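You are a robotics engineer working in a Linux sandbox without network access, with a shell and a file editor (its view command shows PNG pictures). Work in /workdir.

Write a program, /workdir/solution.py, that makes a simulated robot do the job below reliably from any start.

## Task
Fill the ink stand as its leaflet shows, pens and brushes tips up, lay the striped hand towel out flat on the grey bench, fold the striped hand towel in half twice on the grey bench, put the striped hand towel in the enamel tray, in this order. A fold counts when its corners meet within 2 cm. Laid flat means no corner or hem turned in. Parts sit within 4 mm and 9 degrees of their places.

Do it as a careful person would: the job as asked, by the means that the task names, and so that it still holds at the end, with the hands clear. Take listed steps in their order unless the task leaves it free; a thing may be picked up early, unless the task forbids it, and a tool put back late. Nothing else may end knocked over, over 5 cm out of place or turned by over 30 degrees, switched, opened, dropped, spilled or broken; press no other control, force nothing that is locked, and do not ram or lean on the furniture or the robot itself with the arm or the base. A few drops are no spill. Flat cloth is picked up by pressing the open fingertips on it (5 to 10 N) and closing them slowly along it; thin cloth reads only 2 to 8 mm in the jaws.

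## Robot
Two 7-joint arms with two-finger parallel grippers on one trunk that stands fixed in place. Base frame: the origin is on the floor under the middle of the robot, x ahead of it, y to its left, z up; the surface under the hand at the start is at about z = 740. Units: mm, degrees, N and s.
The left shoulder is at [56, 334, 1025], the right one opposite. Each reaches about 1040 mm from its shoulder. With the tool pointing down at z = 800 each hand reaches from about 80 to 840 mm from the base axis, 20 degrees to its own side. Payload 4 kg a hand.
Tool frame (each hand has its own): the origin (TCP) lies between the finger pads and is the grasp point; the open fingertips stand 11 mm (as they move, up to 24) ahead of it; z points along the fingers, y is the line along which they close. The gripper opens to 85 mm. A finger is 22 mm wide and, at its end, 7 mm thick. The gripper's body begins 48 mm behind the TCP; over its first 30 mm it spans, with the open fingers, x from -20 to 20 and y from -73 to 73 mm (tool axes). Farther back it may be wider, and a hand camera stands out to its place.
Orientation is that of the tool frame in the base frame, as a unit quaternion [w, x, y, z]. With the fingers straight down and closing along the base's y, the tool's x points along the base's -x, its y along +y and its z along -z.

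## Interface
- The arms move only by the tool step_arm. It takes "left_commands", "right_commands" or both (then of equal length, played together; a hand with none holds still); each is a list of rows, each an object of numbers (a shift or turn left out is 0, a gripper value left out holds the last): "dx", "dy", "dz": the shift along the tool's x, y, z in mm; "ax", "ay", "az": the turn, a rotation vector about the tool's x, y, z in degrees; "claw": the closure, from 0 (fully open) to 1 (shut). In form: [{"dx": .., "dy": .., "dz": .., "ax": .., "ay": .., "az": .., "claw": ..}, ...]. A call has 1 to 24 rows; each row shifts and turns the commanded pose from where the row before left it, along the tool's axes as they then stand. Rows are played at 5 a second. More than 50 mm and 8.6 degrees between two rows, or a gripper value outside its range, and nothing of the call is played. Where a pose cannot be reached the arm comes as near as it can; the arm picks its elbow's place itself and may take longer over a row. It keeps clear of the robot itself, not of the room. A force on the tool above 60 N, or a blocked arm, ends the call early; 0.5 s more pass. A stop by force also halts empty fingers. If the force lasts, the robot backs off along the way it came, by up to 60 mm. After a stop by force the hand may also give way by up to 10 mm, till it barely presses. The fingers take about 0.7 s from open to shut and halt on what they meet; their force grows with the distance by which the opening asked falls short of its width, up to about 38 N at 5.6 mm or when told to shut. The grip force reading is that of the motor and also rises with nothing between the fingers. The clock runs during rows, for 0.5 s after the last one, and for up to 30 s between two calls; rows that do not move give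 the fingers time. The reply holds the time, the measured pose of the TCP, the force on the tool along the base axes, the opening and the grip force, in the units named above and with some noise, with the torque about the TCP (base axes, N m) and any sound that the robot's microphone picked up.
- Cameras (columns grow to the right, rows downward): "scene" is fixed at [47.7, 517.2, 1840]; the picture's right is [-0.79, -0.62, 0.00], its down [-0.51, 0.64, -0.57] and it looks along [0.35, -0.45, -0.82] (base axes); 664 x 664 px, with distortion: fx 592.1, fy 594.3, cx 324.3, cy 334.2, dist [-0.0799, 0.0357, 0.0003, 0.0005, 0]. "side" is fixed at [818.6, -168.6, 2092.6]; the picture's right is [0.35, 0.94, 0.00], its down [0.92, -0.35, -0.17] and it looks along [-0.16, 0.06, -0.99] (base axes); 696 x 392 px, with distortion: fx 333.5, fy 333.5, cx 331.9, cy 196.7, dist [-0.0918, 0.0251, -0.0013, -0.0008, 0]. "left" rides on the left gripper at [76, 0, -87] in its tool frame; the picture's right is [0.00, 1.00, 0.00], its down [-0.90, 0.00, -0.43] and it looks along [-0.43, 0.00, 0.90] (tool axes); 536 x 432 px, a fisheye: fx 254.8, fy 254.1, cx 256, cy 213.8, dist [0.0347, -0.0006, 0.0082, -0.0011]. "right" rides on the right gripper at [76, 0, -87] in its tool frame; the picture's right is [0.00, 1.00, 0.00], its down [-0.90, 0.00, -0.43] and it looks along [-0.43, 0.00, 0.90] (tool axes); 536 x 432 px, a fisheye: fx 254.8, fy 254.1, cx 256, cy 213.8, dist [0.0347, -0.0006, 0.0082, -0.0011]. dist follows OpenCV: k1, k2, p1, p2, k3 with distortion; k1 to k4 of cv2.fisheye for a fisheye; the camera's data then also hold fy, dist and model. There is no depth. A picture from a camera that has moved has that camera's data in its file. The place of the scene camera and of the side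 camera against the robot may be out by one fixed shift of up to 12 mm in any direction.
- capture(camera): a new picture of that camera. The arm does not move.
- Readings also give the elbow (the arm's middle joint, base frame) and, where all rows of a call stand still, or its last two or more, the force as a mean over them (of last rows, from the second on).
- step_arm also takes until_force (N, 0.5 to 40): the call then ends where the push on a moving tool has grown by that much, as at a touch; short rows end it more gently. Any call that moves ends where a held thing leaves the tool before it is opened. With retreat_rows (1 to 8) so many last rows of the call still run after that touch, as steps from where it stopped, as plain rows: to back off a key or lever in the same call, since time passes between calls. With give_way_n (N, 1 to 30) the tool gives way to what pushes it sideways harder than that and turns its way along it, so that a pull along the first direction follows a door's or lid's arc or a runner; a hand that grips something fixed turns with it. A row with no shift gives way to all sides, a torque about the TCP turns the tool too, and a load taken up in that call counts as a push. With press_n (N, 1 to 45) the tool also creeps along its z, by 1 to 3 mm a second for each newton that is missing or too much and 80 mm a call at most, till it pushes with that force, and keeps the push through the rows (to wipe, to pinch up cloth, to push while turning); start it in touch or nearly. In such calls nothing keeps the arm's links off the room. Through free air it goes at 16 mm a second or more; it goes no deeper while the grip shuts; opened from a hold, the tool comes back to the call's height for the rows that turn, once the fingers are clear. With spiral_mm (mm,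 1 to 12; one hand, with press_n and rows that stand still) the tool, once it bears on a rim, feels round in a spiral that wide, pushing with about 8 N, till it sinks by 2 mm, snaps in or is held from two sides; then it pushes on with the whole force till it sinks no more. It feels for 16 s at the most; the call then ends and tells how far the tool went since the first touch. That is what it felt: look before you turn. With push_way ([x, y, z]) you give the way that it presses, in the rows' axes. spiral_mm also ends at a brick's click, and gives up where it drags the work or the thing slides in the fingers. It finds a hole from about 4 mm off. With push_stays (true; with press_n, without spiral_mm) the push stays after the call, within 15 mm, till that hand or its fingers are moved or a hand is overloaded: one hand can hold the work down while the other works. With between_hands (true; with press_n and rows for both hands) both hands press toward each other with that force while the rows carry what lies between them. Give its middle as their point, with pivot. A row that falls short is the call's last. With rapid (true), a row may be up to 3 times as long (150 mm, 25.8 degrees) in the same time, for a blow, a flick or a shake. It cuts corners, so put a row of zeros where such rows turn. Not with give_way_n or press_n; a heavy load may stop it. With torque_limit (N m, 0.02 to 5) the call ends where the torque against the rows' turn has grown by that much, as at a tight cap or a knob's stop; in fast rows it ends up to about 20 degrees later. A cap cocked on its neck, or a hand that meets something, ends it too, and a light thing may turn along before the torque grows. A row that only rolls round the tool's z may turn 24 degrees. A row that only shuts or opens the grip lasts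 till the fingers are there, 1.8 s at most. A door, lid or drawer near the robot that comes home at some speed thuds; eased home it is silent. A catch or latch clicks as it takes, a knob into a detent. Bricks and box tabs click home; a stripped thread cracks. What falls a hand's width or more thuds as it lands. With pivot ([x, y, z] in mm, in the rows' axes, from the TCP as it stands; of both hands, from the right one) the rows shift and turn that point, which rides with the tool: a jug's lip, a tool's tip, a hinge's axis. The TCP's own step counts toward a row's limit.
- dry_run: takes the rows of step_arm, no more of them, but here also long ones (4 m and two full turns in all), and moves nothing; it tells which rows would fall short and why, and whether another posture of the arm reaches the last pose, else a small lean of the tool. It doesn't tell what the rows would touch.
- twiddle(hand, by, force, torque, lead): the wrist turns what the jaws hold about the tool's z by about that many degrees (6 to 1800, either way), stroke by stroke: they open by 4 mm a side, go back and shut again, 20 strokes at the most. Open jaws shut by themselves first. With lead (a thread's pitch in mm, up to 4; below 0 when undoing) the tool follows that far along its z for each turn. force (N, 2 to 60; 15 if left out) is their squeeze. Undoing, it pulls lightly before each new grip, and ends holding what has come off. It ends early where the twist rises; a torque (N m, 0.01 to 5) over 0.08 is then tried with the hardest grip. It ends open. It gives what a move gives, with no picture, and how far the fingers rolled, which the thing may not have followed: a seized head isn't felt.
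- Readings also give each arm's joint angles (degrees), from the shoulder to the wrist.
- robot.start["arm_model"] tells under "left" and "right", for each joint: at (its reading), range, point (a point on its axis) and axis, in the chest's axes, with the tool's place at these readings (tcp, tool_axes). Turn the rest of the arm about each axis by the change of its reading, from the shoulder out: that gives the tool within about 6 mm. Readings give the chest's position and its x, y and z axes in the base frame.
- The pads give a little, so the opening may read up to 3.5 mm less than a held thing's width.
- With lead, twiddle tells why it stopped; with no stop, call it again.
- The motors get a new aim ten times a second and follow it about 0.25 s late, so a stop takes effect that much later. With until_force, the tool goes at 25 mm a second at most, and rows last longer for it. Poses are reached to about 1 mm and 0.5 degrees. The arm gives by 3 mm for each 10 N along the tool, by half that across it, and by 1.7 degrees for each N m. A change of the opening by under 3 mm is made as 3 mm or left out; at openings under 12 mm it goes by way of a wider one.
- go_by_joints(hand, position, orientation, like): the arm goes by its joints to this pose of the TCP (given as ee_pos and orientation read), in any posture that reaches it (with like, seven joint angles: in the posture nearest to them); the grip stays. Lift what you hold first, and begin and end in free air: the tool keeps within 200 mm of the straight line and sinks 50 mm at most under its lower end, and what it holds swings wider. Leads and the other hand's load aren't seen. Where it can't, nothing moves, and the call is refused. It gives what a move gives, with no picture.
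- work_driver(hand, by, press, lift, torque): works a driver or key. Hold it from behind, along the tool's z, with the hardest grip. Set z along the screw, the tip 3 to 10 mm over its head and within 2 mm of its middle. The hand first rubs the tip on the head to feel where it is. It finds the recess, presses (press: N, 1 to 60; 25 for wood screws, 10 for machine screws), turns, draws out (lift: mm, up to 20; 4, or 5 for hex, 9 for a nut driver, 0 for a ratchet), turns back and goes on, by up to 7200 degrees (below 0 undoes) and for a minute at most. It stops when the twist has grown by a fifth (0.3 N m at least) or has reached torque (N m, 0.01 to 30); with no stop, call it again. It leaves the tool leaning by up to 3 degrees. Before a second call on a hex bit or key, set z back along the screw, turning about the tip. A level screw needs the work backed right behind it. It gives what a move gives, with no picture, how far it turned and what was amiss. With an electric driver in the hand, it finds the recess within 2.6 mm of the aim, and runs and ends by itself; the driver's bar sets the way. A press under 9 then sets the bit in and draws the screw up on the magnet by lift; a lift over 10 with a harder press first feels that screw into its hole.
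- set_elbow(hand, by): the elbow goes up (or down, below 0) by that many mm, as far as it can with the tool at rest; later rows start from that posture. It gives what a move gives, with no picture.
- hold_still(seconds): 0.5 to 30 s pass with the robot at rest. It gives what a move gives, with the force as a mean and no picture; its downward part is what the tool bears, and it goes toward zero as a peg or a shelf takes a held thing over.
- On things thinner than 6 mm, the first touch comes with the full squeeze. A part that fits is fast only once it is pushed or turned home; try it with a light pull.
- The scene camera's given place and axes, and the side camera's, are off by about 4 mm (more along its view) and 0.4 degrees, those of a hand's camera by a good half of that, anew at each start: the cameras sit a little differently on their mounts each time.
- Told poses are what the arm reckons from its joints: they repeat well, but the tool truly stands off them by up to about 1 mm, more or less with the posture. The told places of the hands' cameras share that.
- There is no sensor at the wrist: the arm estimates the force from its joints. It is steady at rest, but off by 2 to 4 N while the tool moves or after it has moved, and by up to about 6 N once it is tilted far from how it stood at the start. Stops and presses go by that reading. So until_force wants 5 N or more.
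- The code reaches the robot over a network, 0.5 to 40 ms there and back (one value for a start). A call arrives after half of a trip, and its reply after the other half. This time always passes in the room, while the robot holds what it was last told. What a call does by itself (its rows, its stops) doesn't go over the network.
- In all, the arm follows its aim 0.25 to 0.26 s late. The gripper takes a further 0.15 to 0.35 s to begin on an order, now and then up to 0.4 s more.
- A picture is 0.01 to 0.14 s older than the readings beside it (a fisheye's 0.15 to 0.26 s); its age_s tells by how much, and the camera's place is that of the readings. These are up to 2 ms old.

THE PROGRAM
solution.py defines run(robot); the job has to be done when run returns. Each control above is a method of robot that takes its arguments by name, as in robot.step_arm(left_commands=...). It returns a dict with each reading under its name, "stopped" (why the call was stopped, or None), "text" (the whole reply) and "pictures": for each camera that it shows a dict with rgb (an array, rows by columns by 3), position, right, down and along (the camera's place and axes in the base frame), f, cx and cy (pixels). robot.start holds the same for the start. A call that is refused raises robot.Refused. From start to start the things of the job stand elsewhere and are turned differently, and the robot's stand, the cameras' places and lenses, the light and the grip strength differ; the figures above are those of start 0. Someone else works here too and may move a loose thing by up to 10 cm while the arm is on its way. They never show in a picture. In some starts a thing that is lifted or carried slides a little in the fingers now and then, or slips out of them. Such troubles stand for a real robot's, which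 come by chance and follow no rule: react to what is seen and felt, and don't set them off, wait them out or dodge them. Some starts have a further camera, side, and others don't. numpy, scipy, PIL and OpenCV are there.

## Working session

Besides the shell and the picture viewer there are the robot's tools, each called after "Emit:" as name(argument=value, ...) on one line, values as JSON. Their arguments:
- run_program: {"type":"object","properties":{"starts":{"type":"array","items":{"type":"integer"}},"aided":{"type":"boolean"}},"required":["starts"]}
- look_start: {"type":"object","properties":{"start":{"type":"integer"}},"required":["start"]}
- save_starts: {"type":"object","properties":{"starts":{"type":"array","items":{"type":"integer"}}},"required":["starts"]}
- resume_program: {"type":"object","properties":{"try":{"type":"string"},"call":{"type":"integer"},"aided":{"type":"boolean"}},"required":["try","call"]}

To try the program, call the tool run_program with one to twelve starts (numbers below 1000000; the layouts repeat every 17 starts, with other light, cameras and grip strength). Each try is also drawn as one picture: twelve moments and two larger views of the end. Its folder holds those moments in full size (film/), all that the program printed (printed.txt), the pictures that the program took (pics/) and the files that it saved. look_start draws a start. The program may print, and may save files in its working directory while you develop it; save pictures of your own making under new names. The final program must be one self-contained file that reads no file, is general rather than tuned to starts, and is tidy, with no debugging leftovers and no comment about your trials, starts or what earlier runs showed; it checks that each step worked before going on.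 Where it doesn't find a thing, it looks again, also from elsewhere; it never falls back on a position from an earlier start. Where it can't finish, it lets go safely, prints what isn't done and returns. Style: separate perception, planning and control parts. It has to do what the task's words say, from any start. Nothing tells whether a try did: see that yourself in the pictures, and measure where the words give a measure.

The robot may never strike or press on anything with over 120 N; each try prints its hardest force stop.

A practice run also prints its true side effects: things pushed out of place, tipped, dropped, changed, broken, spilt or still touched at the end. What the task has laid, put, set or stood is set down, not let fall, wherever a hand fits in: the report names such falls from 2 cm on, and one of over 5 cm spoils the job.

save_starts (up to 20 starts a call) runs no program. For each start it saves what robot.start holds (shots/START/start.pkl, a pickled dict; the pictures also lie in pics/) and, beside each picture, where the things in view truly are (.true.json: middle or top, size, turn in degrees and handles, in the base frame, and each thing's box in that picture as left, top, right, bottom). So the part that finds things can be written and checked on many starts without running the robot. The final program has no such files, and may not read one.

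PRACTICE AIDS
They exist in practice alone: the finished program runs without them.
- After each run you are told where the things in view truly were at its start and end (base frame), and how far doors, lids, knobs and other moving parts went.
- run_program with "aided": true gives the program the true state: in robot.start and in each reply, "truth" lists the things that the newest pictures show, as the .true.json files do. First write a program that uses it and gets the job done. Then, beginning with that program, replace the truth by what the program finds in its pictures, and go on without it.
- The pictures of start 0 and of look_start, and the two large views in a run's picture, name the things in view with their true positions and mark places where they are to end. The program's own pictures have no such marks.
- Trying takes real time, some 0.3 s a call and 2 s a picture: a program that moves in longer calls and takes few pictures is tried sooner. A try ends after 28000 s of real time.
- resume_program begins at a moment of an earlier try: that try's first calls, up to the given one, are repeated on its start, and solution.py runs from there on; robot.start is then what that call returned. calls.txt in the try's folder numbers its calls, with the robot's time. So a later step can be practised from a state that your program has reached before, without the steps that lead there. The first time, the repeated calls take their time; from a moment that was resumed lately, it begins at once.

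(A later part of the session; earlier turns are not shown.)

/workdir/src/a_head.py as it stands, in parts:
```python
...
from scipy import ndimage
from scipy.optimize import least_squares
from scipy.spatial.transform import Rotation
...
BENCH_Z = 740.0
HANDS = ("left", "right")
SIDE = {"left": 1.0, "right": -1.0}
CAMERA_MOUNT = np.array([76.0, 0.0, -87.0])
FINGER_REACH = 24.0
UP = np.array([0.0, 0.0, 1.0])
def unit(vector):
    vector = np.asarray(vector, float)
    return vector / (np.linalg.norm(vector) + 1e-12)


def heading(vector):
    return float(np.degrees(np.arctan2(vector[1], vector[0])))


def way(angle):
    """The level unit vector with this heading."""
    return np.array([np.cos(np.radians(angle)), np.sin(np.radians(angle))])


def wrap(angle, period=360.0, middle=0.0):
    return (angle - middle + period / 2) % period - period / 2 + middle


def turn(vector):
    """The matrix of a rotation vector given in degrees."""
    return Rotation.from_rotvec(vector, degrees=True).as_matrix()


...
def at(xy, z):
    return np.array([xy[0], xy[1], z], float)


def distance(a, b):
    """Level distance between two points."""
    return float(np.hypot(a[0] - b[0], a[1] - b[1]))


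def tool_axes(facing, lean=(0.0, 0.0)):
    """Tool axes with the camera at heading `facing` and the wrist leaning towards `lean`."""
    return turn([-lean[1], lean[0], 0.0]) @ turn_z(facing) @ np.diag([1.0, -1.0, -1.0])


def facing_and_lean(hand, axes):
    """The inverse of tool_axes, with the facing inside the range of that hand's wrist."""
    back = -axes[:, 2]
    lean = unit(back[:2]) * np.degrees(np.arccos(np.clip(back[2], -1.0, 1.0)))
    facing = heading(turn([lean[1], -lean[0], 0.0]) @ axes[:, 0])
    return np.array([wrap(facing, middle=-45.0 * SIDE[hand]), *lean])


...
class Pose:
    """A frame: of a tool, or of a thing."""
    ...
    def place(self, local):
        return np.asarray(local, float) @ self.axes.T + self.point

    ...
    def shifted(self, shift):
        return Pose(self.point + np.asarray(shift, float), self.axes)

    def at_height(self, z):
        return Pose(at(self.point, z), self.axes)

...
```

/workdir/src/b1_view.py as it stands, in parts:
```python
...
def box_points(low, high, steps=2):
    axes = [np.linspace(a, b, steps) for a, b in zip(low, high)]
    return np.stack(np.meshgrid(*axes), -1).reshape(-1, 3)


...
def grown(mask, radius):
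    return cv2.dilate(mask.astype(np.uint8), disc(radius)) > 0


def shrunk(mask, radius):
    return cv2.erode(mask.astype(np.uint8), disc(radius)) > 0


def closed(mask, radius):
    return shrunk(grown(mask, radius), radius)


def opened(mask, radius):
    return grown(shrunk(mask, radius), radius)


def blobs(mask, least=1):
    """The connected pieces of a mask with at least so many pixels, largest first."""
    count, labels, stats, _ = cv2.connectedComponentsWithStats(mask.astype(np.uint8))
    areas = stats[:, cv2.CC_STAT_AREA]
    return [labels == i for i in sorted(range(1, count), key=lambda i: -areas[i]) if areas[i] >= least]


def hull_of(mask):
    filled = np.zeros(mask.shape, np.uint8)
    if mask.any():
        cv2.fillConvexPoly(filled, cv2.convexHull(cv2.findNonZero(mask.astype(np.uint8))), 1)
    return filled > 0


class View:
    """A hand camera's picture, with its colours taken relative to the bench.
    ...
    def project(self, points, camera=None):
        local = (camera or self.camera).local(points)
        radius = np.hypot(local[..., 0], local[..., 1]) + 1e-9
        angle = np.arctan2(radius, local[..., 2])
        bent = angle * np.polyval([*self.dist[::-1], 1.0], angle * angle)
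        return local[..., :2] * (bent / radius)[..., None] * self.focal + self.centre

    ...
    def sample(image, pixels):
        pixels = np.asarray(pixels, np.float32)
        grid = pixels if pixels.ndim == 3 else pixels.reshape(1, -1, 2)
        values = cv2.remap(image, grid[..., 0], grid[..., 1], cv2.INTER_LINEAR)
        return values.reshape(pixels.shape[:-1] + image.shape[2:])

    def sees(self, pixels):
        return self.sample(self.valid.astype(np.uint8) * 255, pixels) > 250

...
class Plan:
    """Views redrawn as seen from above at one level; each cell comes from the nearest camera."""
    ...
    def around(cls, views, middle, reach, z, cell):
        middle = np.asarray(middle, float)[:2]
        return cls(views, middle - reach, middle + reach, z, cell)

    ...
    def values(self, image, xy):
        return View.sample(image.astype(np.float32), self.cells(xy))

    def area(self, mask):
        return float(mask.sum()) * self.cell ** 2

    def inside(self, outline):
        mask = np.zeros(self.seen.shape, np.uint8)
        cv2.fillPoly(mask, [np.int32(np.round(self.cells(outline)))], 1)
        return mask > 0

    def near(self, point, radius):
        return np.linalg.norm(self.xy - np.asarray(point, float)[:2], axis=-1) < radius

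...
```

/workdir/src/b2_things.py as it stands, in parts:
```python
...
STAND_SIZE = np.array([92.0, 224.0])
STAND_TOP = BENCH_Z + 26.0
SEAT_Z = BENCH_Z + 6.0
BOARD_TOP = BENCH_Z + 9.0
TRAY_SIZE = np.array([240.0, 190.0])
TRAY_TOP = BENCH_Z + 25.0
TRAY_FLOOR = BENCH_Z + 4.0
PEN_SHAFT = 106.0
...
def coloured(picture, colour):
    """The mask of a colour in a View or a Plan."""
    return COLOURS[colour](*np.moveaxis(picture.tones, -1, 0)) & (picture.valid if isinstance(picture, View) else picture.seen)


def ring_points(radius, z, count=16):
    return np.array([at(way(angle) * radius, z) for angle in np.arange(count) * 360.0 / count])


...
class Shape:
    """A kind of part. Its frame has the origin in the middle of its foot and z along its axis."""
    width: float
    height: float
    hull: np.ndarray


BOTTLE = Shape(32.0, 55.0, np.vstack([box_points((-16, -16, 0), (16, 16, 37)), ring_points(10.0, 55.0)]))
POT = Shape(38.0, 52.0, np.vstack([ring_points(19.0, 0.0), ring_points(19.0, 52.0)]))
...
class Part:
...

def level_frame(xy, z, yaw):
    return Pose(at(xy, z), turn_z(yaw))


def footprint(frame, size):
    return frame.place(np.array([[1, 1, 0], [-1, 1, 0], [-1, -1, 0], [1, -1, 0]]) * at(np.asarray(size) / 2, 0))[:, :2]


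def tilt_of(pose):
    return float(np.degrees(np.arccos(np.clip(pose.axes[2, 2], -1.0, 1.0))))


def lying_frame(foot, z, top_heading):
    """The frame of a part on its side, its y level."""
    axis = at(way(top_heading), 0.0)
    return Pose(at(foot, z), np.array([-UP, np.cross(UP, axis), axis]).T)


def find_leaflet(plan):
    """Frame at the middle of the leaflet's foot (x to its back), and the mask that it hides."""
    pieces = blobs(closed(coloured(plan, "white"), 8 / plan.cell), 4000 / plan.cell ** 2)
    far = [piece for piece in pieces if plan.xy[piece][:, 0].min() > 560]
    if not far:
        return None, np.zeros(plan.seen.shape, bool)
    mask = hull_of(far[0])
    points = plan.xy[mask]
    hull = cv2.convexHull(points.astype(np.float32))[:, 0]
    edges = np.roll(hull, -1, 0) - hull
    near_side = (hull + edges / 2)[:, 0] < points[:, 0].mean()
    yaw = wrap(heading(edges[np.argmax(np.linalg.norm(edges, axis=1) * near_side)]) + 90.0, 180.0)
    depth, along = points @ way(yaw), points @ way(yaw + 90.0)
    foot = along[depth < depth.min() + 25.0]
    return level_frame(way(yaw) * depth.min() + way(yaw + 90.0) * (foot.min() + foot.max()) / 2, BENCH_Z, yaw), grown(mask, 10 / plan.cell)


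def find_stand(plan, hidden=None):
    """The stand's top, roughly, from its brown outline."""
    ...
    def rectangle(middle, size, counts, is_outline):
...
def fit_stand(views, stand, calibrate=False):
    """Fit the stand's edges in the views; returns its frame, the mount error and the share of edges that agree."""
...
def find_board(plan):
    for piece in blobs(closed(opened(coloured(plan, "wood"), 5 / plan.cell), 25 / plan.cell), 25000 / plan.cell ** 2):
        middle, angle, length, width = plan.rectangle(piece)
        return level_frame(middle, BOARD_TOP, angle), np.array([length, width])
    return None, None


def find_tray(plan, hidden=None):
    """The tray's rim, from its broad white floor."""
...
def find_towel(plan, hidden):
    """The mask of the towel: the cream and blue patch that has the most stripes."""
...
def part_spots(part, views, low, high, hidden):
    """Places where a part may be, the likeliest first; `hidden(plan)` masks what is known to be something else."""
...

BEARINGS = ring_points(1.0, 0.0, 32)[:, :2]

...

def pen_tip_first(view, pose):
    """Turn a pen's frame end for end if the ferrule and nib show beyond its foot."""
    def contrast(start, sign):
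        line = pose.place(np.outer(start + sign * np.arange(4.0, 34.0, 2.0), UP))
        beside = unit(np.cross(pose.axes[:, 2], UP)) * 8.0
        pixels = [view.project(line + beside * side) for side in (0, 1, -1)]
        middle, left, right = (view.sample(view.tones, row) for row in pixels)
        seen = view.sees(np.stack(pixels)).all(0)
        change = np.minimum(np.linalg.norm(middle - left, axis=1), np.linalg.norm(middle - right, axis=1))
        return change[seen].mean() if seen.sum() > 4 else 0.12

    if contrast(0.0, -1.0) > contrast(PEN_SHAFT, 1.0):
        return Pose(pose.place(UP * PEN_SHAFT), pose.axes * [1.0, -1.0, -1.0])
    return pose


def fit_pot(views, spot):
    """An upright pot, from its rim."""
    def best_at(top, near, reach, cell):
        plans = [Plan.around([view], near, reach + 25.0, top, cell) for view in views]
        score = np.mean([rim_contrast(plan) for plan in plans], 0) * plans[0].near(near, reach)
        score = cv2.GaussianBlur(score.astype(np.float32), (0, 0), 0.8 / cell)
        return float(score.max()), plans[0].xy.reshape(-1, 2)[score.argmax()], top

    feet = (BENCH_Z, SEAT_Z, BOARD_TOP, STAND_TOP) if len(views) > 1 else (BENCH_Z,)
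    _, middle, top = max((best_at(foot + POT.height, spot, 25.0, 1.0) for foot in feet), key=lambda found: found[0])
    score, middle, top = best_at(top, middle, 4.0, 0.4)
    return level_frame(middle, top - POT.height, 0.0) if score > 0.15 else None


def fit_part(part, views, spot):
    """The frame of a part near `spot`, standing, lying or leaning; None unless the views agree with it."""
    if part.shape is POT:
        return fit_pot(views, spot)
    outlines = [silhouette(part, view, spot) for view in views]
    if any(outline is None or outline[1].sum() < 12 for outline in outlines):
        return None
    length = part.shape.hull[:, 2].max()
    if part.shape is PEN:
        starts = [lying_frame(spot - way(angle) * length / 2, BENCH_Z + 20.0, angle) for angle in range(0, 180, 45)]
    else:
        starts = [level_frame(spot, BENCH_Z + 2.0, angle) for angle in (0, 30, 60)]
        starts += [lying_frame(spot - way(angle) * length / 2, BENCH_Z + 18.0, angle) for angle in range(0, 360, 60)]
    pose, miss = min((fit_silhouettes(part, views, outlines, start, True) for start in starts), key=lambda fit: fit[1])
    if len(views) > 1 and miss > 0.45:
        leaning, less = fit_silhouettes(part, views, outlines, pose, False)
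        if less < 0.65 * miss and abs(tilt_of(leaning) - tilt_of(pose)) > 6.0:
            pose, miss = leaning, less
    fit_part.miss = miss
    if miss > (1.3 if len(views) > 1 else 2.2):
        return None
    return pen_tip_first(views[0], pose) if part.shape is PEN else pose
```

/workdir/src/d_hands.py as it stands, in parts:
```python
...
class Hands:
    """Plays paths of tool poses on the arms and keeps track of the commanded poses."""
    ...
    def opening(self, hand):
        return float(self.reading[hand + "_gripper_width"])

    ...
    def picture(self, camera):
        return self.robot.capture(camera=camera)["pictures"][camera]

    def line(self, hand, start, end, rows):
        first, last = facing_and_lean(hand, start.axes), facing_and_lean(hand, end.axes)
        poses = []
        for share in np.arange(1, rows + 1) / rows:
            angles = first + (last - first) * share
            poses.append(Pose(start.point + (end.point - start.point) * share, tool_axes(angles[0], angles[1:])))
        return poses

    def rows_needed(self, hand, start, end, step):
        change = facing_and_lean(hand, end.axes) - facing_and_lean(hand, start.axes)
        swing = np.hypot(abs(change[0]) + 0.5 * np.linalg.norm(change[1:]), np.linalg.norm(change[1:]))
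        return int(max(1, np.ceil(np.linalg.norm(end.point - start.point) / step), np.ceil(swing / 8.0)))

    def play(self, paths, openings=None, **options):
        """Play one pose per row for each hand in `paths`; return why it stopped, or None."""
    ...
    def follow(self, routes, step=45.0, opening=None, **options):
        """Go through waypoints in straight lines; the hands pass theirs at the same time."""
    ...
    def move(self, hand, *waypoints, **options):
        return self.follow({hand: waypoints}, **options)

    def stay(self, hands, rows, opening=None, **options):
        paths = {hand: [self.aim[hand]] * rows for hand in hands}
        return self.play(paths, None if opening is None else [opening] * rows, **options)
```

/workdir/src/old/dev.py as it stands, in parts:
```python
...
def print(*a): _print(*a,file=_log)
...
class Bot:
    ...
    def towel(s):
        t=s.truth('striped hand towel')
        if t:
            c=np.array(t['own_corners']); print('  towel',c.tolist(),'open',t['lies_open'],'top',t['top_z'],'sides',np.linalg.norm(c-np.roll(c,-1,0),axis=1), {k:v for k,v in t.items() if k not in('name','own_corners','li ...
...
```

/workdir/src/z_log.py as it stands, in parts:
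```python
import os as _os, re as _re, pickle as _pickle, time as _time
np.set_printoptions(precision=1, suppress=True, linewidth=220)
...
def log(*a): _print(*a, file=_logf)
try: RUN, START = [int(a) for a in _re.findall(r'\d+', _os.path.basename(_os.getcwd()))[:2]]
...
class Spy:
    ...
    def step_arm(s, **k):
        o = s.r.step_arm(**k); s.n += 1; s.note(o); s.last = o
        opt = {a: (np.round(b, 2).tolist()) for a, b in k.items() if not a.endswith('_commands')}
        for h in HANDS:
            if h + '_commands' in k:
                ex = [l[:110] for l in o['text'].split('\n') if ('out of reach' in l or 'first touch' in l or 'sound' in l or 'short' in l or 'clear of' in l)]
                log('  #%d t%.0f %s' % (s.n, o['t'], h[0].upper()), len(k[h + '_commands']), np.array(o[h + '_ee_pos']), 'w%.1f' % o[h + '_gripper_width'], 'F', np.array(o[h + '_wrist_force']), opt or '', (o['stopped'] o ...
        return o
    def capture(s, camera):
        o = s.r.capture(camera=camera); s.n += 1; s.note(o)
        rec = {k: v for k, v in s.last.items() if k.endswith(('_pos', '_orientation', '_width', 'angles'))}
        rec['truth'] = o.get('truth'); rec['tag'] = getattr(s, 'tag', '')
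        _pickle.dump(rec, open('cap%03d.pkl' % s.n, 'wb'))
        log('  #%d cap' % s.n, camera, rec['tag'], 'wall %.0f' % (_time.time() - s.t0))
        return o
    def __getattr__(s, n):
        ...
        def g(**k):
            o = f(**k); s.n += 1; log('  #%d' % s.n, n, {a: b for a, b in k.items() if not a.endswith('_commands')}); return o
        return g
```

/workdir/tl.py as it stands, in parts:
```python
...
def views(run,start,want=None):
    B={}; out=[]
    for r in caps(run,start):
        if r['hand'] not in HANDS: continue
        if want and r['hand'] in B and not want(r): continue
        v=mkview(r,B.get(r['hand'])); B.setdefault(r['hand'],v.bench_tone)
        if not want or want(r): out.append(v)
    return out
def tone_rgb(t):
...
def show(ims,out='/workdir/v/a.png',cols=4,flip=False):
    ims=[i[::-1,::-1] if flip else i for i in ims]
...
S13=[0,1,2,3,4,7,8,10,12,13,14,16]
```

View /workdir/v/a.png

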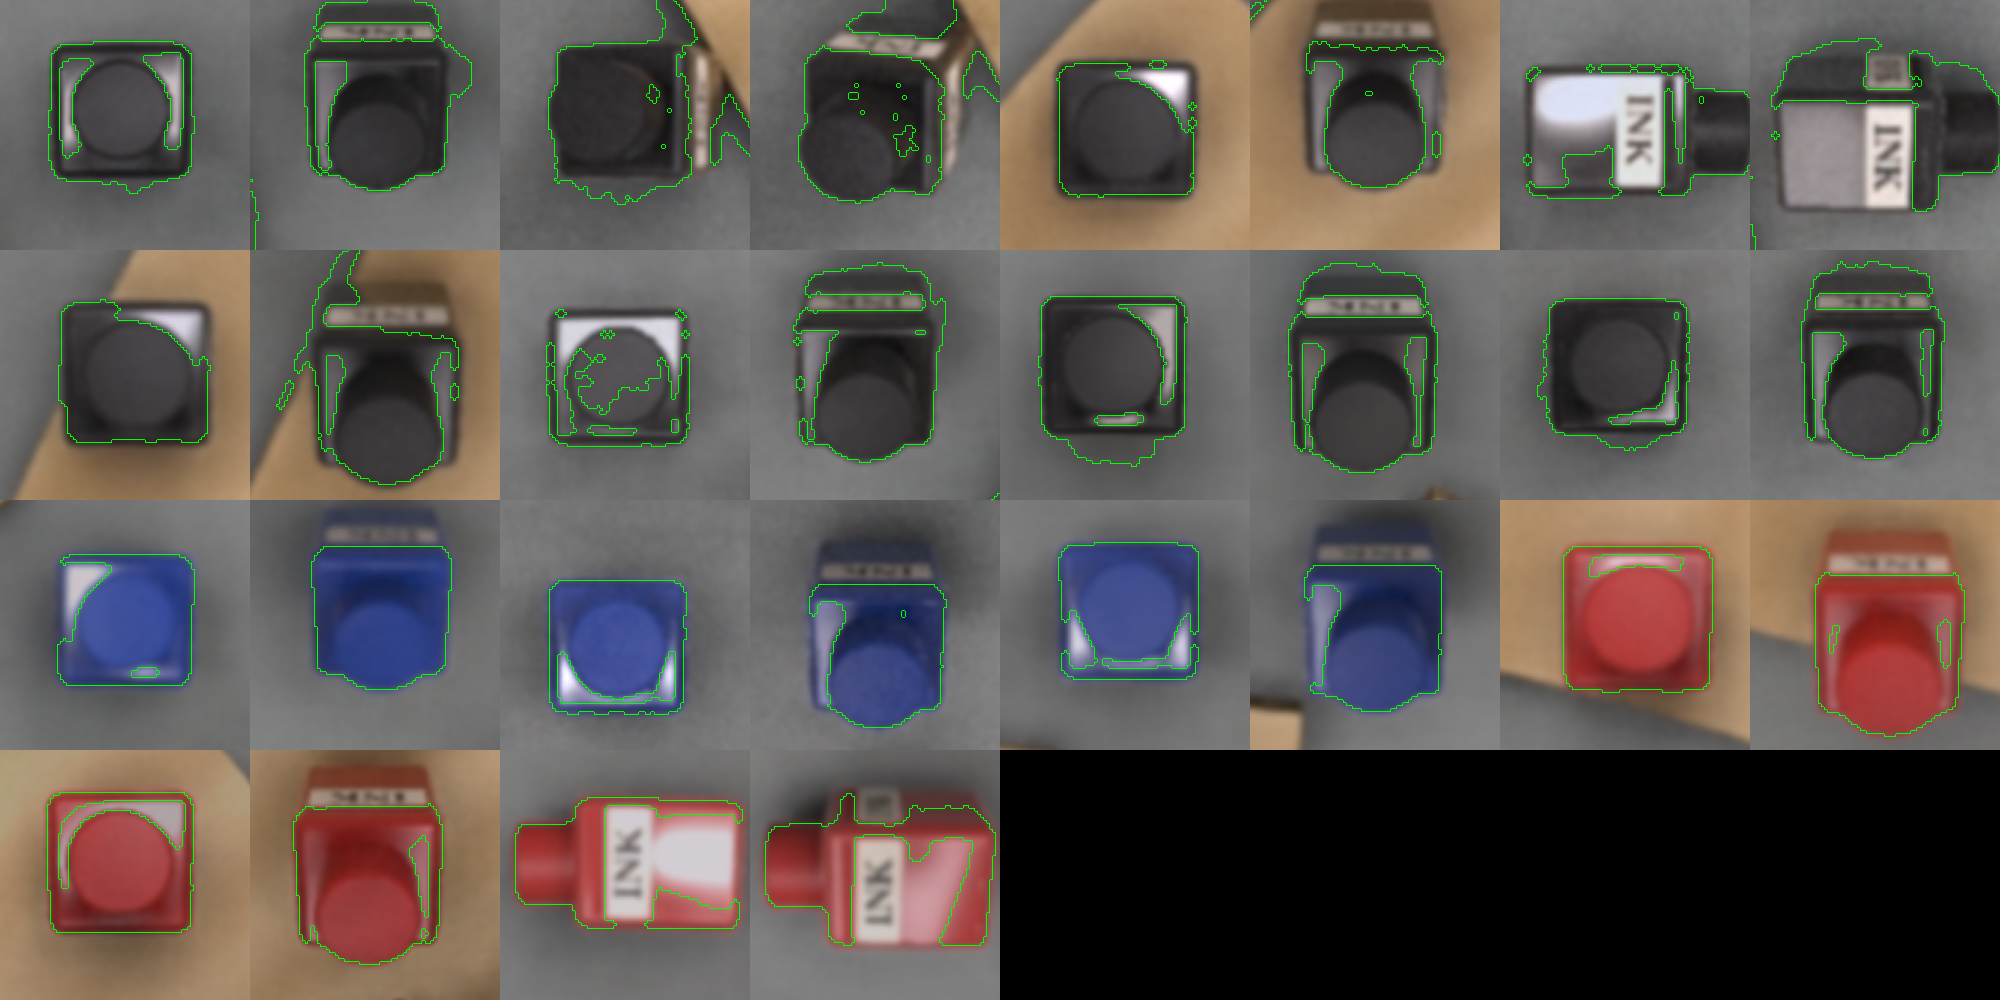

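```bash
cd /workdir && python3 - <<'EOF'
s=open('src/b2_things.py').read()
a=s.index("BEARINGS = ring_points"); b=s.index("def pen_tip_first")
s=s[:a]+'''def outline_of(shape, pose, view):
    """Pixels along the outline of a part in a picture, and the outward normals there."""
    hulls = [cv2.convexHull(view.project(pose.place(piece)).astype(np.float32))[:, 0] for piece in shape.pieces]
    edges = [np.roll(hull, -1, 0) - hull for hull in hulls]
    lengths = [np.linalg.norm(edge, axis=1) + 1e-6 for edge in edges]
    outward = [edge[:, ::-1] * [1.0, -1.0] / length[:, None] for edge, length in zip(edges, lengths)]
    pixels, normals = [], []
    for index, (hull, edge, length) in enumerate(zip(hulls, edges, lengths)):
        ends = np.cumsum(length)
        along = np.arange(0.5, ends[-1], 1.5)
        which = np.searchsorted(ends, along)
        points = hull[which] + edge[which] * (1.0 - (ends[which] - along) / length[which])[:, None]
        bare = np.ones(len(points), bool)
        for other in set(range(len(hulls))) - {index}:
            bare &= ((points[:, None] - hulls[other]) * outward[other]).sum(-1).max(1) > 0.0
        pixels.append(points[bare])
        normals.append(outward[index][which][bare])
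    return np.vstack(pixels), np.vstack(normals)


def outline_contrast(view, shade, pixels, normals):
    """How much more the inside of an outline looks like the part than the outside, from -1 to 1."""
    step = view.sample(shade, pixels - 1.5 * normals) - view.sample(shade, pixels + 1.5 * normals)
    seen = view.sees(pixels)
    return (np.tanh(step / 0.45) * seen).sum(-1) / np.maximum(seen.sum(-1), 0.7 * seen.shape[-1])


def slide_outline(shape, start, view, shade, reach):
    """The best contrast over level shifts of a part, and the frame that gives it."""
    pixels, normals = outline_of(shape, start, view)
    steps = np.arange(-reach, reach + 0.1, 1.5)
    shifts = np.stack(np.meshgrid(steps, steps, [0.0]), -1).reshape(-1, 3)
    middle = start.place(UP * shape.height / 2)
    moved = view.project(middle + shifts) - view.project(middle)
    contrast = outline_contrast(view, shade, pixels[None, ::2] + moved[:, None], normals[None, ::2])
    return float(contrast.max()), start.shifted(shifts[contrast.argmax()])


def settle_outline(shape, start, views, shades, level):
    """Shift and turn a part till its outlines have the most contrast; with `level` it only turns about the vertical."""
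    middle = start.place(UP * shape.height * 0.45)

    def posed(values):
        swing = turn(np.array([0.0, 0.0, values[3]] if level else [values[4], values[5], values[3]]) * 120.0 / shape.height)
        shift = values[:3] * [1.0, 1.0, 2.0 * (len(views) > 1)]
        return Pose(middle + shift + swing @ (start.point - middle), swing @ start.axes)

    def cost(values):
        pose = posed(values)
        contrasts = [outline_contrast(view, shade, *outline_of(shape, pose, view)) for view, shade in zip(views, shades)]
        return 0.001 * values[2] ** 2 - np.mean(contrasts)

    count = 4 if level else 6
    simplex = np.vstack([np.zeros(count), np.diag([1.5, 1.5, 2.0, 1.5, 4.0, 4.0][:count])])
    fit = minimize(cost, simplex[0], method="Nelder-Mead", options={"initial_simplex": simplex, "xatol": 0.1, "fatol": 0.002})
    return float(-fit.fun), posed(fit.x)


'''+s[b:]
a=s.index("def fit_part(")
s=s[:a]+'''def fit_part(part, views, spot):
    """The frame of a part near `spot`, standing, lying or leaning; None unless the views agree with it."""
    shape = part.shape
    if shape is POT:
        standing = fit_pot(views, spot)
        if standing is not None:
            return standing
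    shades = [view.tones @ np.float32(part.shade) for view in views]
    if shape is PEN:
        plan = Plan.around(views[:1], spot, 90.0, BENCH_Z + 20.0, 1.0)
        pieces = blobs(opened(coloured(plan, part.colour), 2), 400)
        if not pieces:
            return None
        middle, angle, _, _ = plan.rectangle(pieces[0])
        starts = [lying_frame(middle - way(angle) * PEN_SHAFT / 2, BENCH_Z + z, angle) for z in (6.0, 24.0)]
    else:
        starts = [lying_frame(spot - way(angle) * 22.0, BENCH_Z + shape.width / 2 + 2.0, angle) for angle in range(0, 360, 10)]
        if shape is BOTTLE:
            starts += [level_frame(spot, BENCH_Z + z, angle) for angle in range(0, 90, 6) for z in (0.0, 9.0)]
    rough = sorted((slide_outline(shape, start, views[0], shades[0], 21.0) for start in starts), key=lambda fit: -fit[0])
    contrast, pose = max((settle_outline(shape, start, views, shades, True) for _, start in rough[:3]), key=lambda fit: fit[0])
    if len(views) > 1 and contrast < 0.6:
        more, leaning = settle_outline(shape, pose, views, shades, False)
        if more > contrast + 0.07 and abs(tilt_of(leaning) - tilt_of(pose)) > 7.0:
            contrast, pose = more, leaning
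    fit_part.miss = contrast
    if contrast < 0.3:
        return None
    return pen_tip_first(views[0], pose) if shape is PEN else pose


'''
s=s.replace("    hull: np.ndarray\n","    pieces: tuple\n")
a=s.index("BOTTLE = Shape"); b=s.index("def level_frame")
s=s[:a]+'''def barrel(radius, low, high):
    return np.vstack([ring_points(radius, low), ring_points(radius, high)])


BOTTLE = Shape(32.0, 55.0, (box_points((-16, -16, 0), (16, 16, 39)), barrel(11.0, 39.0, 55.0)))
POT = Shape(38.0, 52.0, (barrel(19.0, 0.0, 52.0),))
PEN = Shape(12.0, 150.0, (barrel(6.0, 0.0, PEN_SHAFT),))


@dataclass(frozen=True, eq=False)
class Part:
    """`shade` weighs the tones so that the part stands out; `seat` is in the stand's frame (x to its back)."""
    name: str
    shape: Shape
    colour: str
    shade: tuple
    seat: tuple


# What the leaflet shows, in the order of its steps.
PARTS = (
    Part("black ink bottle", BOTTLE, "black", (-1.0, 0.0, 0.0), (-18.0, 84.0)),
    Part("red ink bottle", BOTTLE, "red", (-0.6, 0.7, 0.0), (-18.0, 30.0)),
    Part("blue ink bottle", BOTTLE, "blue", (-0.7, -0.2, 0.8), (-18.0, -24.0)),
    Part("rinsing pot", POT, "white", (1.2, 0.0, 0.8), (-18.0, -80.0)),
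    Part("green dip pen", PEN, "green", (-0.2, -0.9, -0.3), (30.0, 84.0)),
    Part("orange dip pen", PEN, "orange", (0.0, 0.8, -0.5), (30.0, 30.0)),
    Part("purple ink brush", PEN, "purple", (0.0, 0.3, 0.8), (30.0, -24.0)),
    Part("yellow ink brush", PEN, "yellow", (0.0, 0.0, -0.8), (30.0, -80.0)),
)


'''+s[b:]
s=s.replace("near_side = (hull + edges / 2)[:, 0] < points[:, 0].mean()","near_side = ((hull + edges / 2)[:, 0] < points[:, 0].mean() + 30.0) & (np.abs(edges[:, 0]) < np.abs(edges[:, 1]))")
open('src/b2_things.py','w').write(s)
s=open('src/a_head.py').read().replace("import least_squares","import least_squares, minimize"); open('src/a_head.py','w').write(s)
EOF
cat > t4.py <<'EOF'
from tl import *
import time
ims=[]
for s in S13:
    o=[]; A=views(13,s,lambda r:r['tag'].endswith(('bottle','pens')))
    for p in PARTS[:3]:
        W=[v for v in A if v.rec['tag']==p.name]
        if not W: continue
        t=W[1].rec['T'].get(p.name); t0=time.time(); f=fit_part(p,W,np.array(t['centre'][:2])+[6,-5])
        o.append('%s:%s m%.2f'%(p.colour,'None' if f is None else '%s y%d t%d/%d'%(np.round(f.place(UP*p.shape.height/2)-t['centre'],1),wrap(f.yaw-t['yaw'],90),tilt_of(f),t['tilt']),fit_part.miss))
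        if f and (s,p.colour) in[(4,'black'),(10,'black'),(12,'black'),(14,'black'),(14,'red'),(7,'blue'),(2,'black'),(16,'black')]:
          for v in W:
            c=v.project(np.array(t['centre'])); M=np.float32([[2.6,0,-2.6*c[0]+115],[0,2.6,-2.6*c[1]+115]]); im=cv2.warpAffine(tone_rgb(v.tones),M,(230,230),flags=cv2.INTER_CUBIC)
            for q in outline_of(p.shape,f,v)[0]: cv2.circle(im,np.int32(np.round(M@[*q,1])),0,(0,255,0))
            ims.append(im)
    W=[v for v in A if v.rec['tag']=='pens']
    for p in PARTS[4:]:
        t=W[0].rec['T'][p.name]; f=fit_part(p,W,np.array(t['centre'][:2])+[4,20]); o.append('%s:%s'%(p.colour[0],'None' if f is None else np.round(f.place(UP*75)-t['centre']).astype(int)))
    print(s,*o,'%.1f'%(time.time()-t0))
show(ims,cols=8)
EOF
time python3 t4.py
```

```text
0 black:[ 4.   0.2 -6.8] y0 t0/0 m0.69 red:[ 3.  -0.8 -1.3] y0 t0/0 m0.79 blue:None m0.12 g:[3 3 0] o:[2 3 0] p:[4 3 0] y:[2 3 0] 0.4
1 black:None m0.15 red:[-1.4  0.7 -2.8] y0 t0/0 m0.78 blue:[ 0.5  1.9 -7.9] y0 t0/0 m0.76 g:[  1   2 -18] o:[0 0 0] p:[  4   2 -18] y:[ -3   2 -18] 0.4
2 black:[-0.1 -2.6  4.4] y0 t0/0 m0.46 red:[-1.6 -1.4 -2.6] y0 t0/0 m0.82 blue:[-3.  -3.2 -1.1] y0 t0/0 m0.62 g:[  4  -5 -18] o:[ 1 -4  0] p:[ 2 -4  0] y:[ -1  -4 -18] 0.4
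3 black:[ 3.5 -0.2  2.8] y0 t0/0 m0.82 red:[2.2 1.  0.9] y0 t0/0 m0.70 blue:[4.6 1.  3.5] y0 t0/0 m0.76 g:[  3   0 -18] o:[0 1 0] p:[2 0 0] y:[0 1 0] 0.3
4 black:[ 3.  -1.4 -4.1] y-1 t0/18 m0.57 red:[ 2.6 -1.9 -3.1] y0 t0/0 m0.79 blue:[ 3.7 -1.9 -4.7] y0 t0/0 m0.79 g:[  5  -1 -18] o:[4 0 0] p:[ 3 -2  0] y:[  1   1 -18] 0.4
7 black:[ 2.1  0.  -3.1] y0 t0/0 m0.77 red:[ 1.1 -1.3 -1.5] y0 t0/0 m0.81 blue:[  0.9   1.2 -11. ] y-1 t0/0 m0.55 g:[  2   4 -18] o:[ -3   4 -18] p:[  5   5 -18] y:[  0   4 -18] 0.5
8 black:[ -0.    0.2 -14.9] y-1 t0/0 m0.59 red:[-1.4  1.1 -5.8] y0 t0/0 m0.69 blue:[ 2.4  2.5 -0.6] y0 t0/0 m0.61 g:[2 2 0] o:[0 2 0] p:[3 1 0] y:[0 2 0] 0.4
10 black:[-1.6 -3.4  0.3] y7 t90/90 m0.61 red:[ 1.5 -2.5 -2.5] y0 t0/0 m0.72 blue:[-5.1  1.1 -5.1] y-1 t0/0 m0.61 g:[  3   3 -18] o:[ 0 -1  0] p:[ 2 -1  0] y:[ 0 -1  0] 0.4
12 black:[-2.3 -1.2  2.5] y0 t0/0 m0.70 red:[-2.4 -2.2  3.6] y0 t0/0 m0.68 blue:[ 1.2 -0.3  3.5] y0 t0/0 m0.60 g:[0 0 0] o:[-2 -1  0] p:[ 1 -1  0] y:[-2  0  0] 0.4
13 red:[ 1.  -2.3 -5.3] y0 t0/0 m0.76 blue:[0.2 0.8 0.7] y0 t0/0 m0.75 g:[ 1 -2  0] o:[-1 -2  0] p:[ 2 -2  0] y:[ 0 -2  0] 0.4
14 black:[-0.2  2.  -4.1] y0 t0/0 m0.70 red:[ 3.2 -0.   0.9] y-1 t90/90 m0.63 blue:[3.3 0.1 1.3] y0 t0/0 m0.63 g:[  1   3 -18] o:[-2 -1  0] p:[ 1 -1  0] y:[-2  0  0] 0.4
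16 black:[-3.   0.4 -7.6] y0 t0/0 m0.57 red:[-1.7 -1.9  0.3] y0 t0/0 m0.81 blue:[-2.   1.   4.4] y0 t0/0 m0.56 g:[ -2   3 -18] o:[ -7   4 -18] p:[  0   3 -18] y:[ -5   3 -18] 0.4
real	0m15.025s
user	0m15.060s
sys	0m0.144s
```

View /workdir/v/a.png

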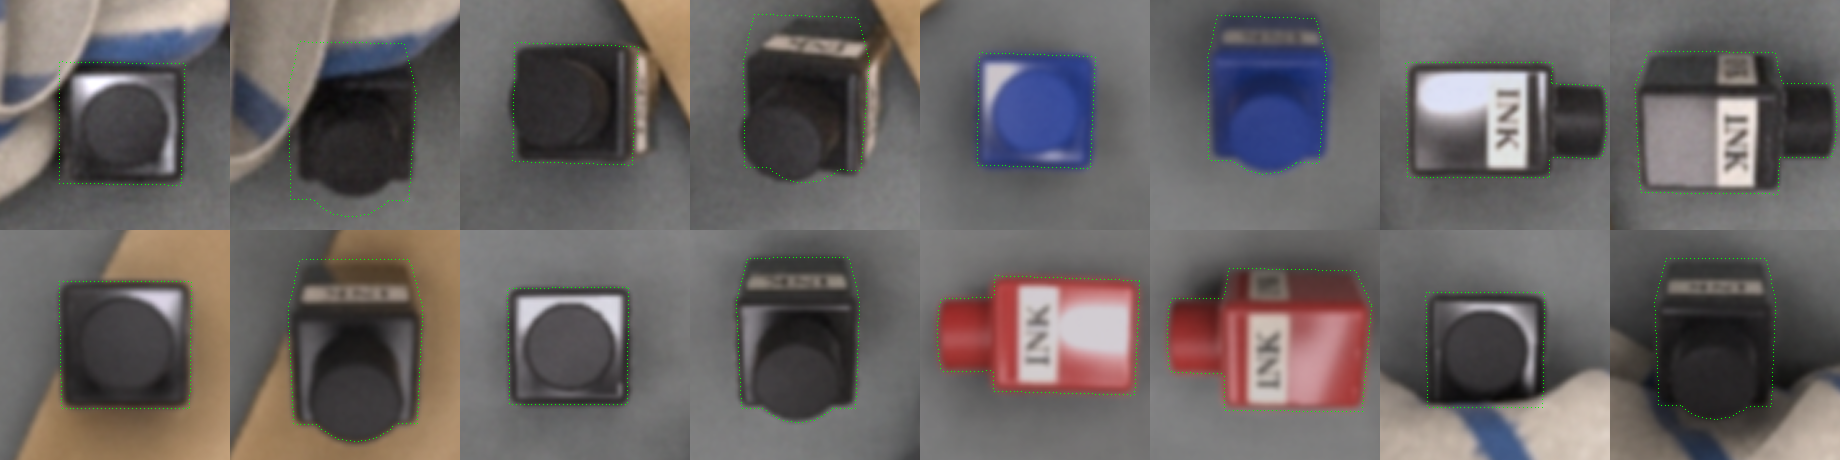

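```bash
cd /workdir && cat > src/b3_scene.py <<'EOF'
@dataclass
class Scene:
    """What is known of the bench: from a survey, and from closer looks since."""
    plan: Plan
    bench: np.ndarray
    bare: np.ndarray
    front: float
    leaflet: Pose
    behind: np.ndarray
    stand: Pose
    board: Pose
    board_size: np.ndarray
    tray: Pose
    towel: np.ndarray = None
    spots: dict = field(default_factory=dict)
    seated: set = field(default_factory=set)

    def resample(self, mask, plan):
        return self.plan.values(mask, plan.xy) > 0.5

    def furniture(self, plan, tray=True):
        """Mask in another plan of all that cannot be the towel on the bench."""
        mask = ~self.resample(self.bench & ~self.behind, plan)
        if self.board is not None:
            mask |= plan.inside(footprint(self.board, self.board_size + 4.0)) & ~coloured(plan, "stripe") & (plan.tones[..., 2] < -0.15)
        if tray and self.tray is not None:
            mask |= plan.inside(footprint(self.tray, TRAY_SIZE + 14.0))
        return mask

    def floor_under(self, xy):
        for frame, size, z in ((self.stand, STAND_SIZE, STAND_TOP), (self.board, self.board_size, BOARD_TOP), (self.tray, TRAY_SIZE, TRAY_FLOOR)):
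            if frame is not None and (np.abs(frame.local(at(xy, 0.0))[:2]) < size / 2).all():
                return z
        return BENCH_Z

    def seat_of(self, part, turned=0.0):
        return level_frame(self.stand.place(at(part.seat, 0.0)), SEAT_Z, self.stand.yaw + turned)


SURVEY_LOW, SURVEY_HIGH = (150.0, -860.0), (1000.0, 580.0)


def read_scene(views, seated):
    """Make a Scene from views that cover the bench."""
    plan = Plan(views, SURVEY_LOW, SURVEY_HIGH, BENCH_Z + 20.0, 2.0)
    ground = Plan(views, SURVEY_LOW, SURVEY_HIGH, BENCH_Z, 2.0)
    top = blobs(opened(closed(coloured(ground, "bench"), 2), 6), 1)[0]
    bench = hull_of(top)
    middle = np.abs(ground.xy[0, :, 1] - np.median(ground.xy[top][:, 1])) < 300.0
    front = float(np.median(ground.xy[top[:, middle].argmax(0), 0, 0]))
    bench &= ground.xy[..., 0] >= front
    leaflet, behind = find_leaflet(plan)
    board, board_size = find_board(plan)
    shaded = (np.abs(plan.tones[..., 1:]) < 0.06).all(-1) & (plan.tones[..., 0] < 0.15) & (plan.tones[..., 0] > -0.4)
    scene = Scene(plan, bench, closed(shaded & plan.seen, 3) & bench, front, leaflet, behind, find_stand(plan, behind),
                  board, board_size, find_tray(plan, behind | ~grown(bench, 20)), seated=seated)
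    scene.towel = find_towel(plan, scene.furniture(plan))
    for part in PARTS:
        if part not in seated:
            scene.spots[part] = loose_spots(part, views, scene, SURVEY_LOW, SURVEY_HIGH)
    return scene


def loose_spots(part, views, scene, low, high):
    """Places on the bench where a part may be; those on the stand or the towel come last."""
    spots = part_spots(part, views, low, high, lambda plan: ~scene.resample(shrunk(scene.bench, 5) & ~scene.behind, plan))
    inner = shrunk(scene.towel, 8) if scene.towel is not None else np.zeros_like(scene.bench)

    def doubt(spot):
        return (scene.floor_under(spot) == STAND_TOP) + float(scene.plan.values(inner, spot))

    return sorted(spots, key=doubt)


def shows_seated(view, scene, part):
    """Whether the part shows where its seat would put it."""
    seat = scene.seat_of(part)
    if part.shape is POT:
        found = fit_pot([view], seat.point[:2], (SEAT_Z,))
        return found is not None and distance(found.point, seat.point) < 5.0
    points = np.outer(np.arange(60.0, 101.0, 4.0), UP) if part.shape is PEN else ring_points(6.0, BOTTLE.height)
    pixels = view.project(seat.place(points))
    light, red, blue = view.sample(view.tones, pixels).T
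    if part.colour == "black":
        return bool(np.mean((np.abs(red - 0.03) < 0.1) & (light < 0.0)) > 0.7)
    return bool(view.sample(grown(coloured(view, part.colour), 1).astype(np.float32), pixels).mean() > 0.6)


EOF
cat > src/c1_plan.py <<'EOF'
# --------------------------------------------------------------------------------------
# Planning: reach, clearance and grips
# --------------------------------------------------------------------------------------

UPPER_ARM, FOREARM, HAND_LENGTH = 421.0, 314.0, 309.0


def shoulder(hand):
    return np.array([60.0, 335.0 * SIDE[hand], 1025.0])


def wrist_roll(hand, pose):
    """How far the camera is turned from the way the arm points."""
    pointing = heading(pose.point - pose.axes[:, 2] * HAND_LENGTH - shoulder(hand))
    return abs(facing_and_lean(hand, pose.axes)[0] - pointing)


def reachable(hand, pose, roll=125.0):
    """Whether the arm holds this tool pose with its elbow up and its joints off their ends."""
    span = pose.point - pose.axes[:, 2] * HAND_LENGTH - shoulder(hand)
    length = np.linalg.norm(span)
    if not 262.0 < length < 715.0:
        return False
    bend = np.arccos((length ** 2 + FOREARM ** 2 - UPPER_ARM ** 2) / (2 * length * FOREARM))
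    forearm = unit(span) * np.cos(bend) - unit(UP - unit(span) * unit(span)[2]) * np.sin(bend)
    return forearm @ pose.axes[:, 2] > np.cos(np.radians(110.0)) and wrist_roll(hand, pose) < roll


def hand_points(opening):
    """Points on the outside of a hand and its camera, in the tool frame."""
    half, tip = opening / 2, FINGER_REACH - 13.0 * (opening / 85.0) ** 3
    finger = np.vstack([box_points((-11, half, tip - 38), (11, half + 7, tip), 3),
                        box_points((-15, half, tip - 62), (15, half + 26, tip - 42), 3),
                        box_points((-20, 10, -78), (20, 50 + half * 0.55, -52), 3)])
    body = [ring_points(radius, z, 10) for radius, z in ((39, -85), (40, -110), (44, -140), (46, -180), (46, -230), (50, -300))]
    return np.vstack([finger, finger * [1, -1, 1], *body, CAMERA_MOUNT + box_points((-21, -21, -26), (21, 21, 14), 3)])


class Relief:
    """A height map of all that the hands have to keep clear of."""

    CELL = 4.0

    def __init__(self, scene, without=None, towel=True):
        self.plan = plan = Plan([], (60.0, -1000.0), (1150.0, 760.0), BENCH_Z, self.CELL)
        bench = scene.resample(scene.bench, plan)
        known = np.zeros(bench.shape, bool)
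        heights = np.full(bench.shape, BENCH_Z, np.float32)

        def add(mask, top):
            heights[mask] = np.maximum(heights, top)[mask]
            known[grown(mask, 14 / self.CELL)] = True

        if scene.board is not None:
            add(plan.inside(footprint(scene.board, scene.board_size)), BOARD_TOP)
        if scene.tray is not None:
            add(plan.inside(footprint(scene.tray, TRAY_SIZE + 6.0)), TRAY_TOP)
        if scene.stand is not None:
            add(plan.inside(footprint(scene.stand, STAND_SIZE + 4.0)), STAND_TOP)
            for part in scene.seated - {without}:
                seat = scene.seat_of(part)
                if part.shape is BOTTLE:
                    add(plan.inside(footprint(seat, (32.0, 32.0))), SEAT_Z + 39.0)
                add(plan.near(seat.point, {BOTTLE: 12.0, POT: 19.0, PEN: 10.0}[part.shape]), SEAT_Z + part.shape.height)
        for part, spots in scene.spots.items():
            if part.shape is not PEN and spots and part not in scene.seated:
                add(plan.near(spots[0], 27.0), BENCH_Z if part is without else scene.floor_under(spots[0]) + part.shape.height)
        if scene.towel is not None:
            cloth = scene.resample(scene.towel, plan)
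            rise = np.minimum(85.0, 15.0 + 2.0 * self.CELL * ndimage.distance_transform_edt(cloth))
            add(cloth, BENCH_Z + rise * towel)
        if scene.leaflet is not None:
            local = scene.leaflet.local(np.dstack([plan.xy, heights]))
            add((local[..., 0] > -5.0) & (local[..., 0] < 280.0) & (np.abs(local[..., 1]) < 225.0), BENCH_Z + np.minimum(2.05 * (local[..., 0] + 5.0), 275.0))
        add(opened(shrunk(bench, 3) & scene.resample(scene.plan.seen & ~scene.bare, plan) & ~known, 2), BENCH_Z + 50.0)
        self.wall = float(plan.xy[bench][:, 1].min())
        self.heights = heights
        free = bench & (heights < BENCH_Z + 1.0) & scene.resample(scene.plan.seen, plan)
        self.room = (ndimage.distance_transform_edt(free) * self.CELL).astype(np.float32)

    def clearance(self, pose, points):
        """The least height of these tool points above what lies under them."""
        world = pose.place(points)
        cells = np.clip(np.round((world[:, :2] - self.plan.low) / self.CELL).astype(int), 0, np.array(self.heights.shape) - 1)
        return float((world[:, 2] - self.heights[cells[:, 0], cells[:, 1]]).min())

    def free_places(self, room, cost, count=150):
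        """Bare places of the bench with so much room around them, the cheapest first."""
        places, rooms = self.plan.xy[::4, ::4].reshape(-1, 2), self.room[::4, ::4].ravel()
        places, rooms = places[rooms >= room], rooms[rooms >= room]
        return places[np.argsort(cost(places, rooms))][:count]


def camera_above(hand, point, height, facing, tilt=0.0):
    """The tool pose that puts its camera this high over a point, the wrist leaning away from the camera by `tilt`."""
    axes = tool_axes(facing, -tilt * way(facing))
    return Pose(at(point, BENCH_Z + height) - axes @ CAMERA_MOUNT, axes)


def viewpoint(hand, relief, point, height, facing=None, tilts=(0.0, 15.0, -12.0, 28.0), load=None):
    """A tool pose that is in reach and clear of things, with the camera over a point; None if there is none."""
    points = hand_points(85.0) if load is None else np.vstack([hand_points(20.0), load])
    if facing is None:
        facing = heading(at(point, 0.0) - shoulder(hand))
    for higher in (0.0, 50.0, 100.0, 160.0):
        for turned in (0.0, 40.0, -40.0, 80.0, -80.0, 115.0, -115.0):
            for tilt in tilts:
                pose = camera_above(hand, point, height + higher, facing + turned, tilt)
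                if reachable(hand, pose) and relief.clearance(pose, points) > 20.0:
                    return pose
    return None


@dataclass
class Grip:
    """A hand's hold on a part: the tool's frame in the part's frame."""
    hand: str
    part: Part
    tool: Pose
    opening: float

    def tool_for(self, frame):
        return Pose(frame.place(self.tool.point), frame.axes @ self.tool.axes)

    def part_in(self, tool):
        axes = tool.axes @ self.tool.axes.T
        return Pose(tool.point - axes @ self.tool.point, axes)

    @property
    def load(self):
        return self.tool.local(np.vstack([*self.part.shape.pieces, UP * self.part.shape.height]))


def on_its_side(frame):
    """The same axis as `frame`, rolled so that x points down and y is level."""
    axis = frame.axes[:, 2]
    level = unit(np.cross(UP, axis))
    return Pose(frame.point, np.array([np.cross(level, axis), level, axis]).T)


def standing_grips(hand, part):
    """From above, on the upper part of the body."""
    return [Grip(hand, part, Pose(UP * 47.0, tool_axes(facing)), part.shape.width + 22.0)
            for facing in range(0, 360, 90 if part.shape is BOTTLE else 15)]


def lying_grips(hand, part, frame, floor, slanted):
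    """Across a lying part. A slanted grip comes from the side of its top, so that the hand can then stand it up."""
    grips = []
    for angle, flip in ((40.0, 1.0),) if slanted else ((90.0, 1.0), (90.0, -1.0)):
        cos, sin = way(angle)
        along = {(PEN, True): 62.0, (PEN, False): 60.0, (BOTTLE, True): 37.0, (BOTTLE, False): 20.0, (POT, True): 38.0, (POT, False): 26.0}[part.shape, slanted]
        axes = np.array([[-cos * flip, 0.0, -sin * flip], [0.0, flip, 0.0], [sin, 0.0, -cos]]).T
        lowest = -(frame.axes @ axes @ box_points((-11, 0, 0), (11, 0, FINGER_REACH)).T)[2].min()
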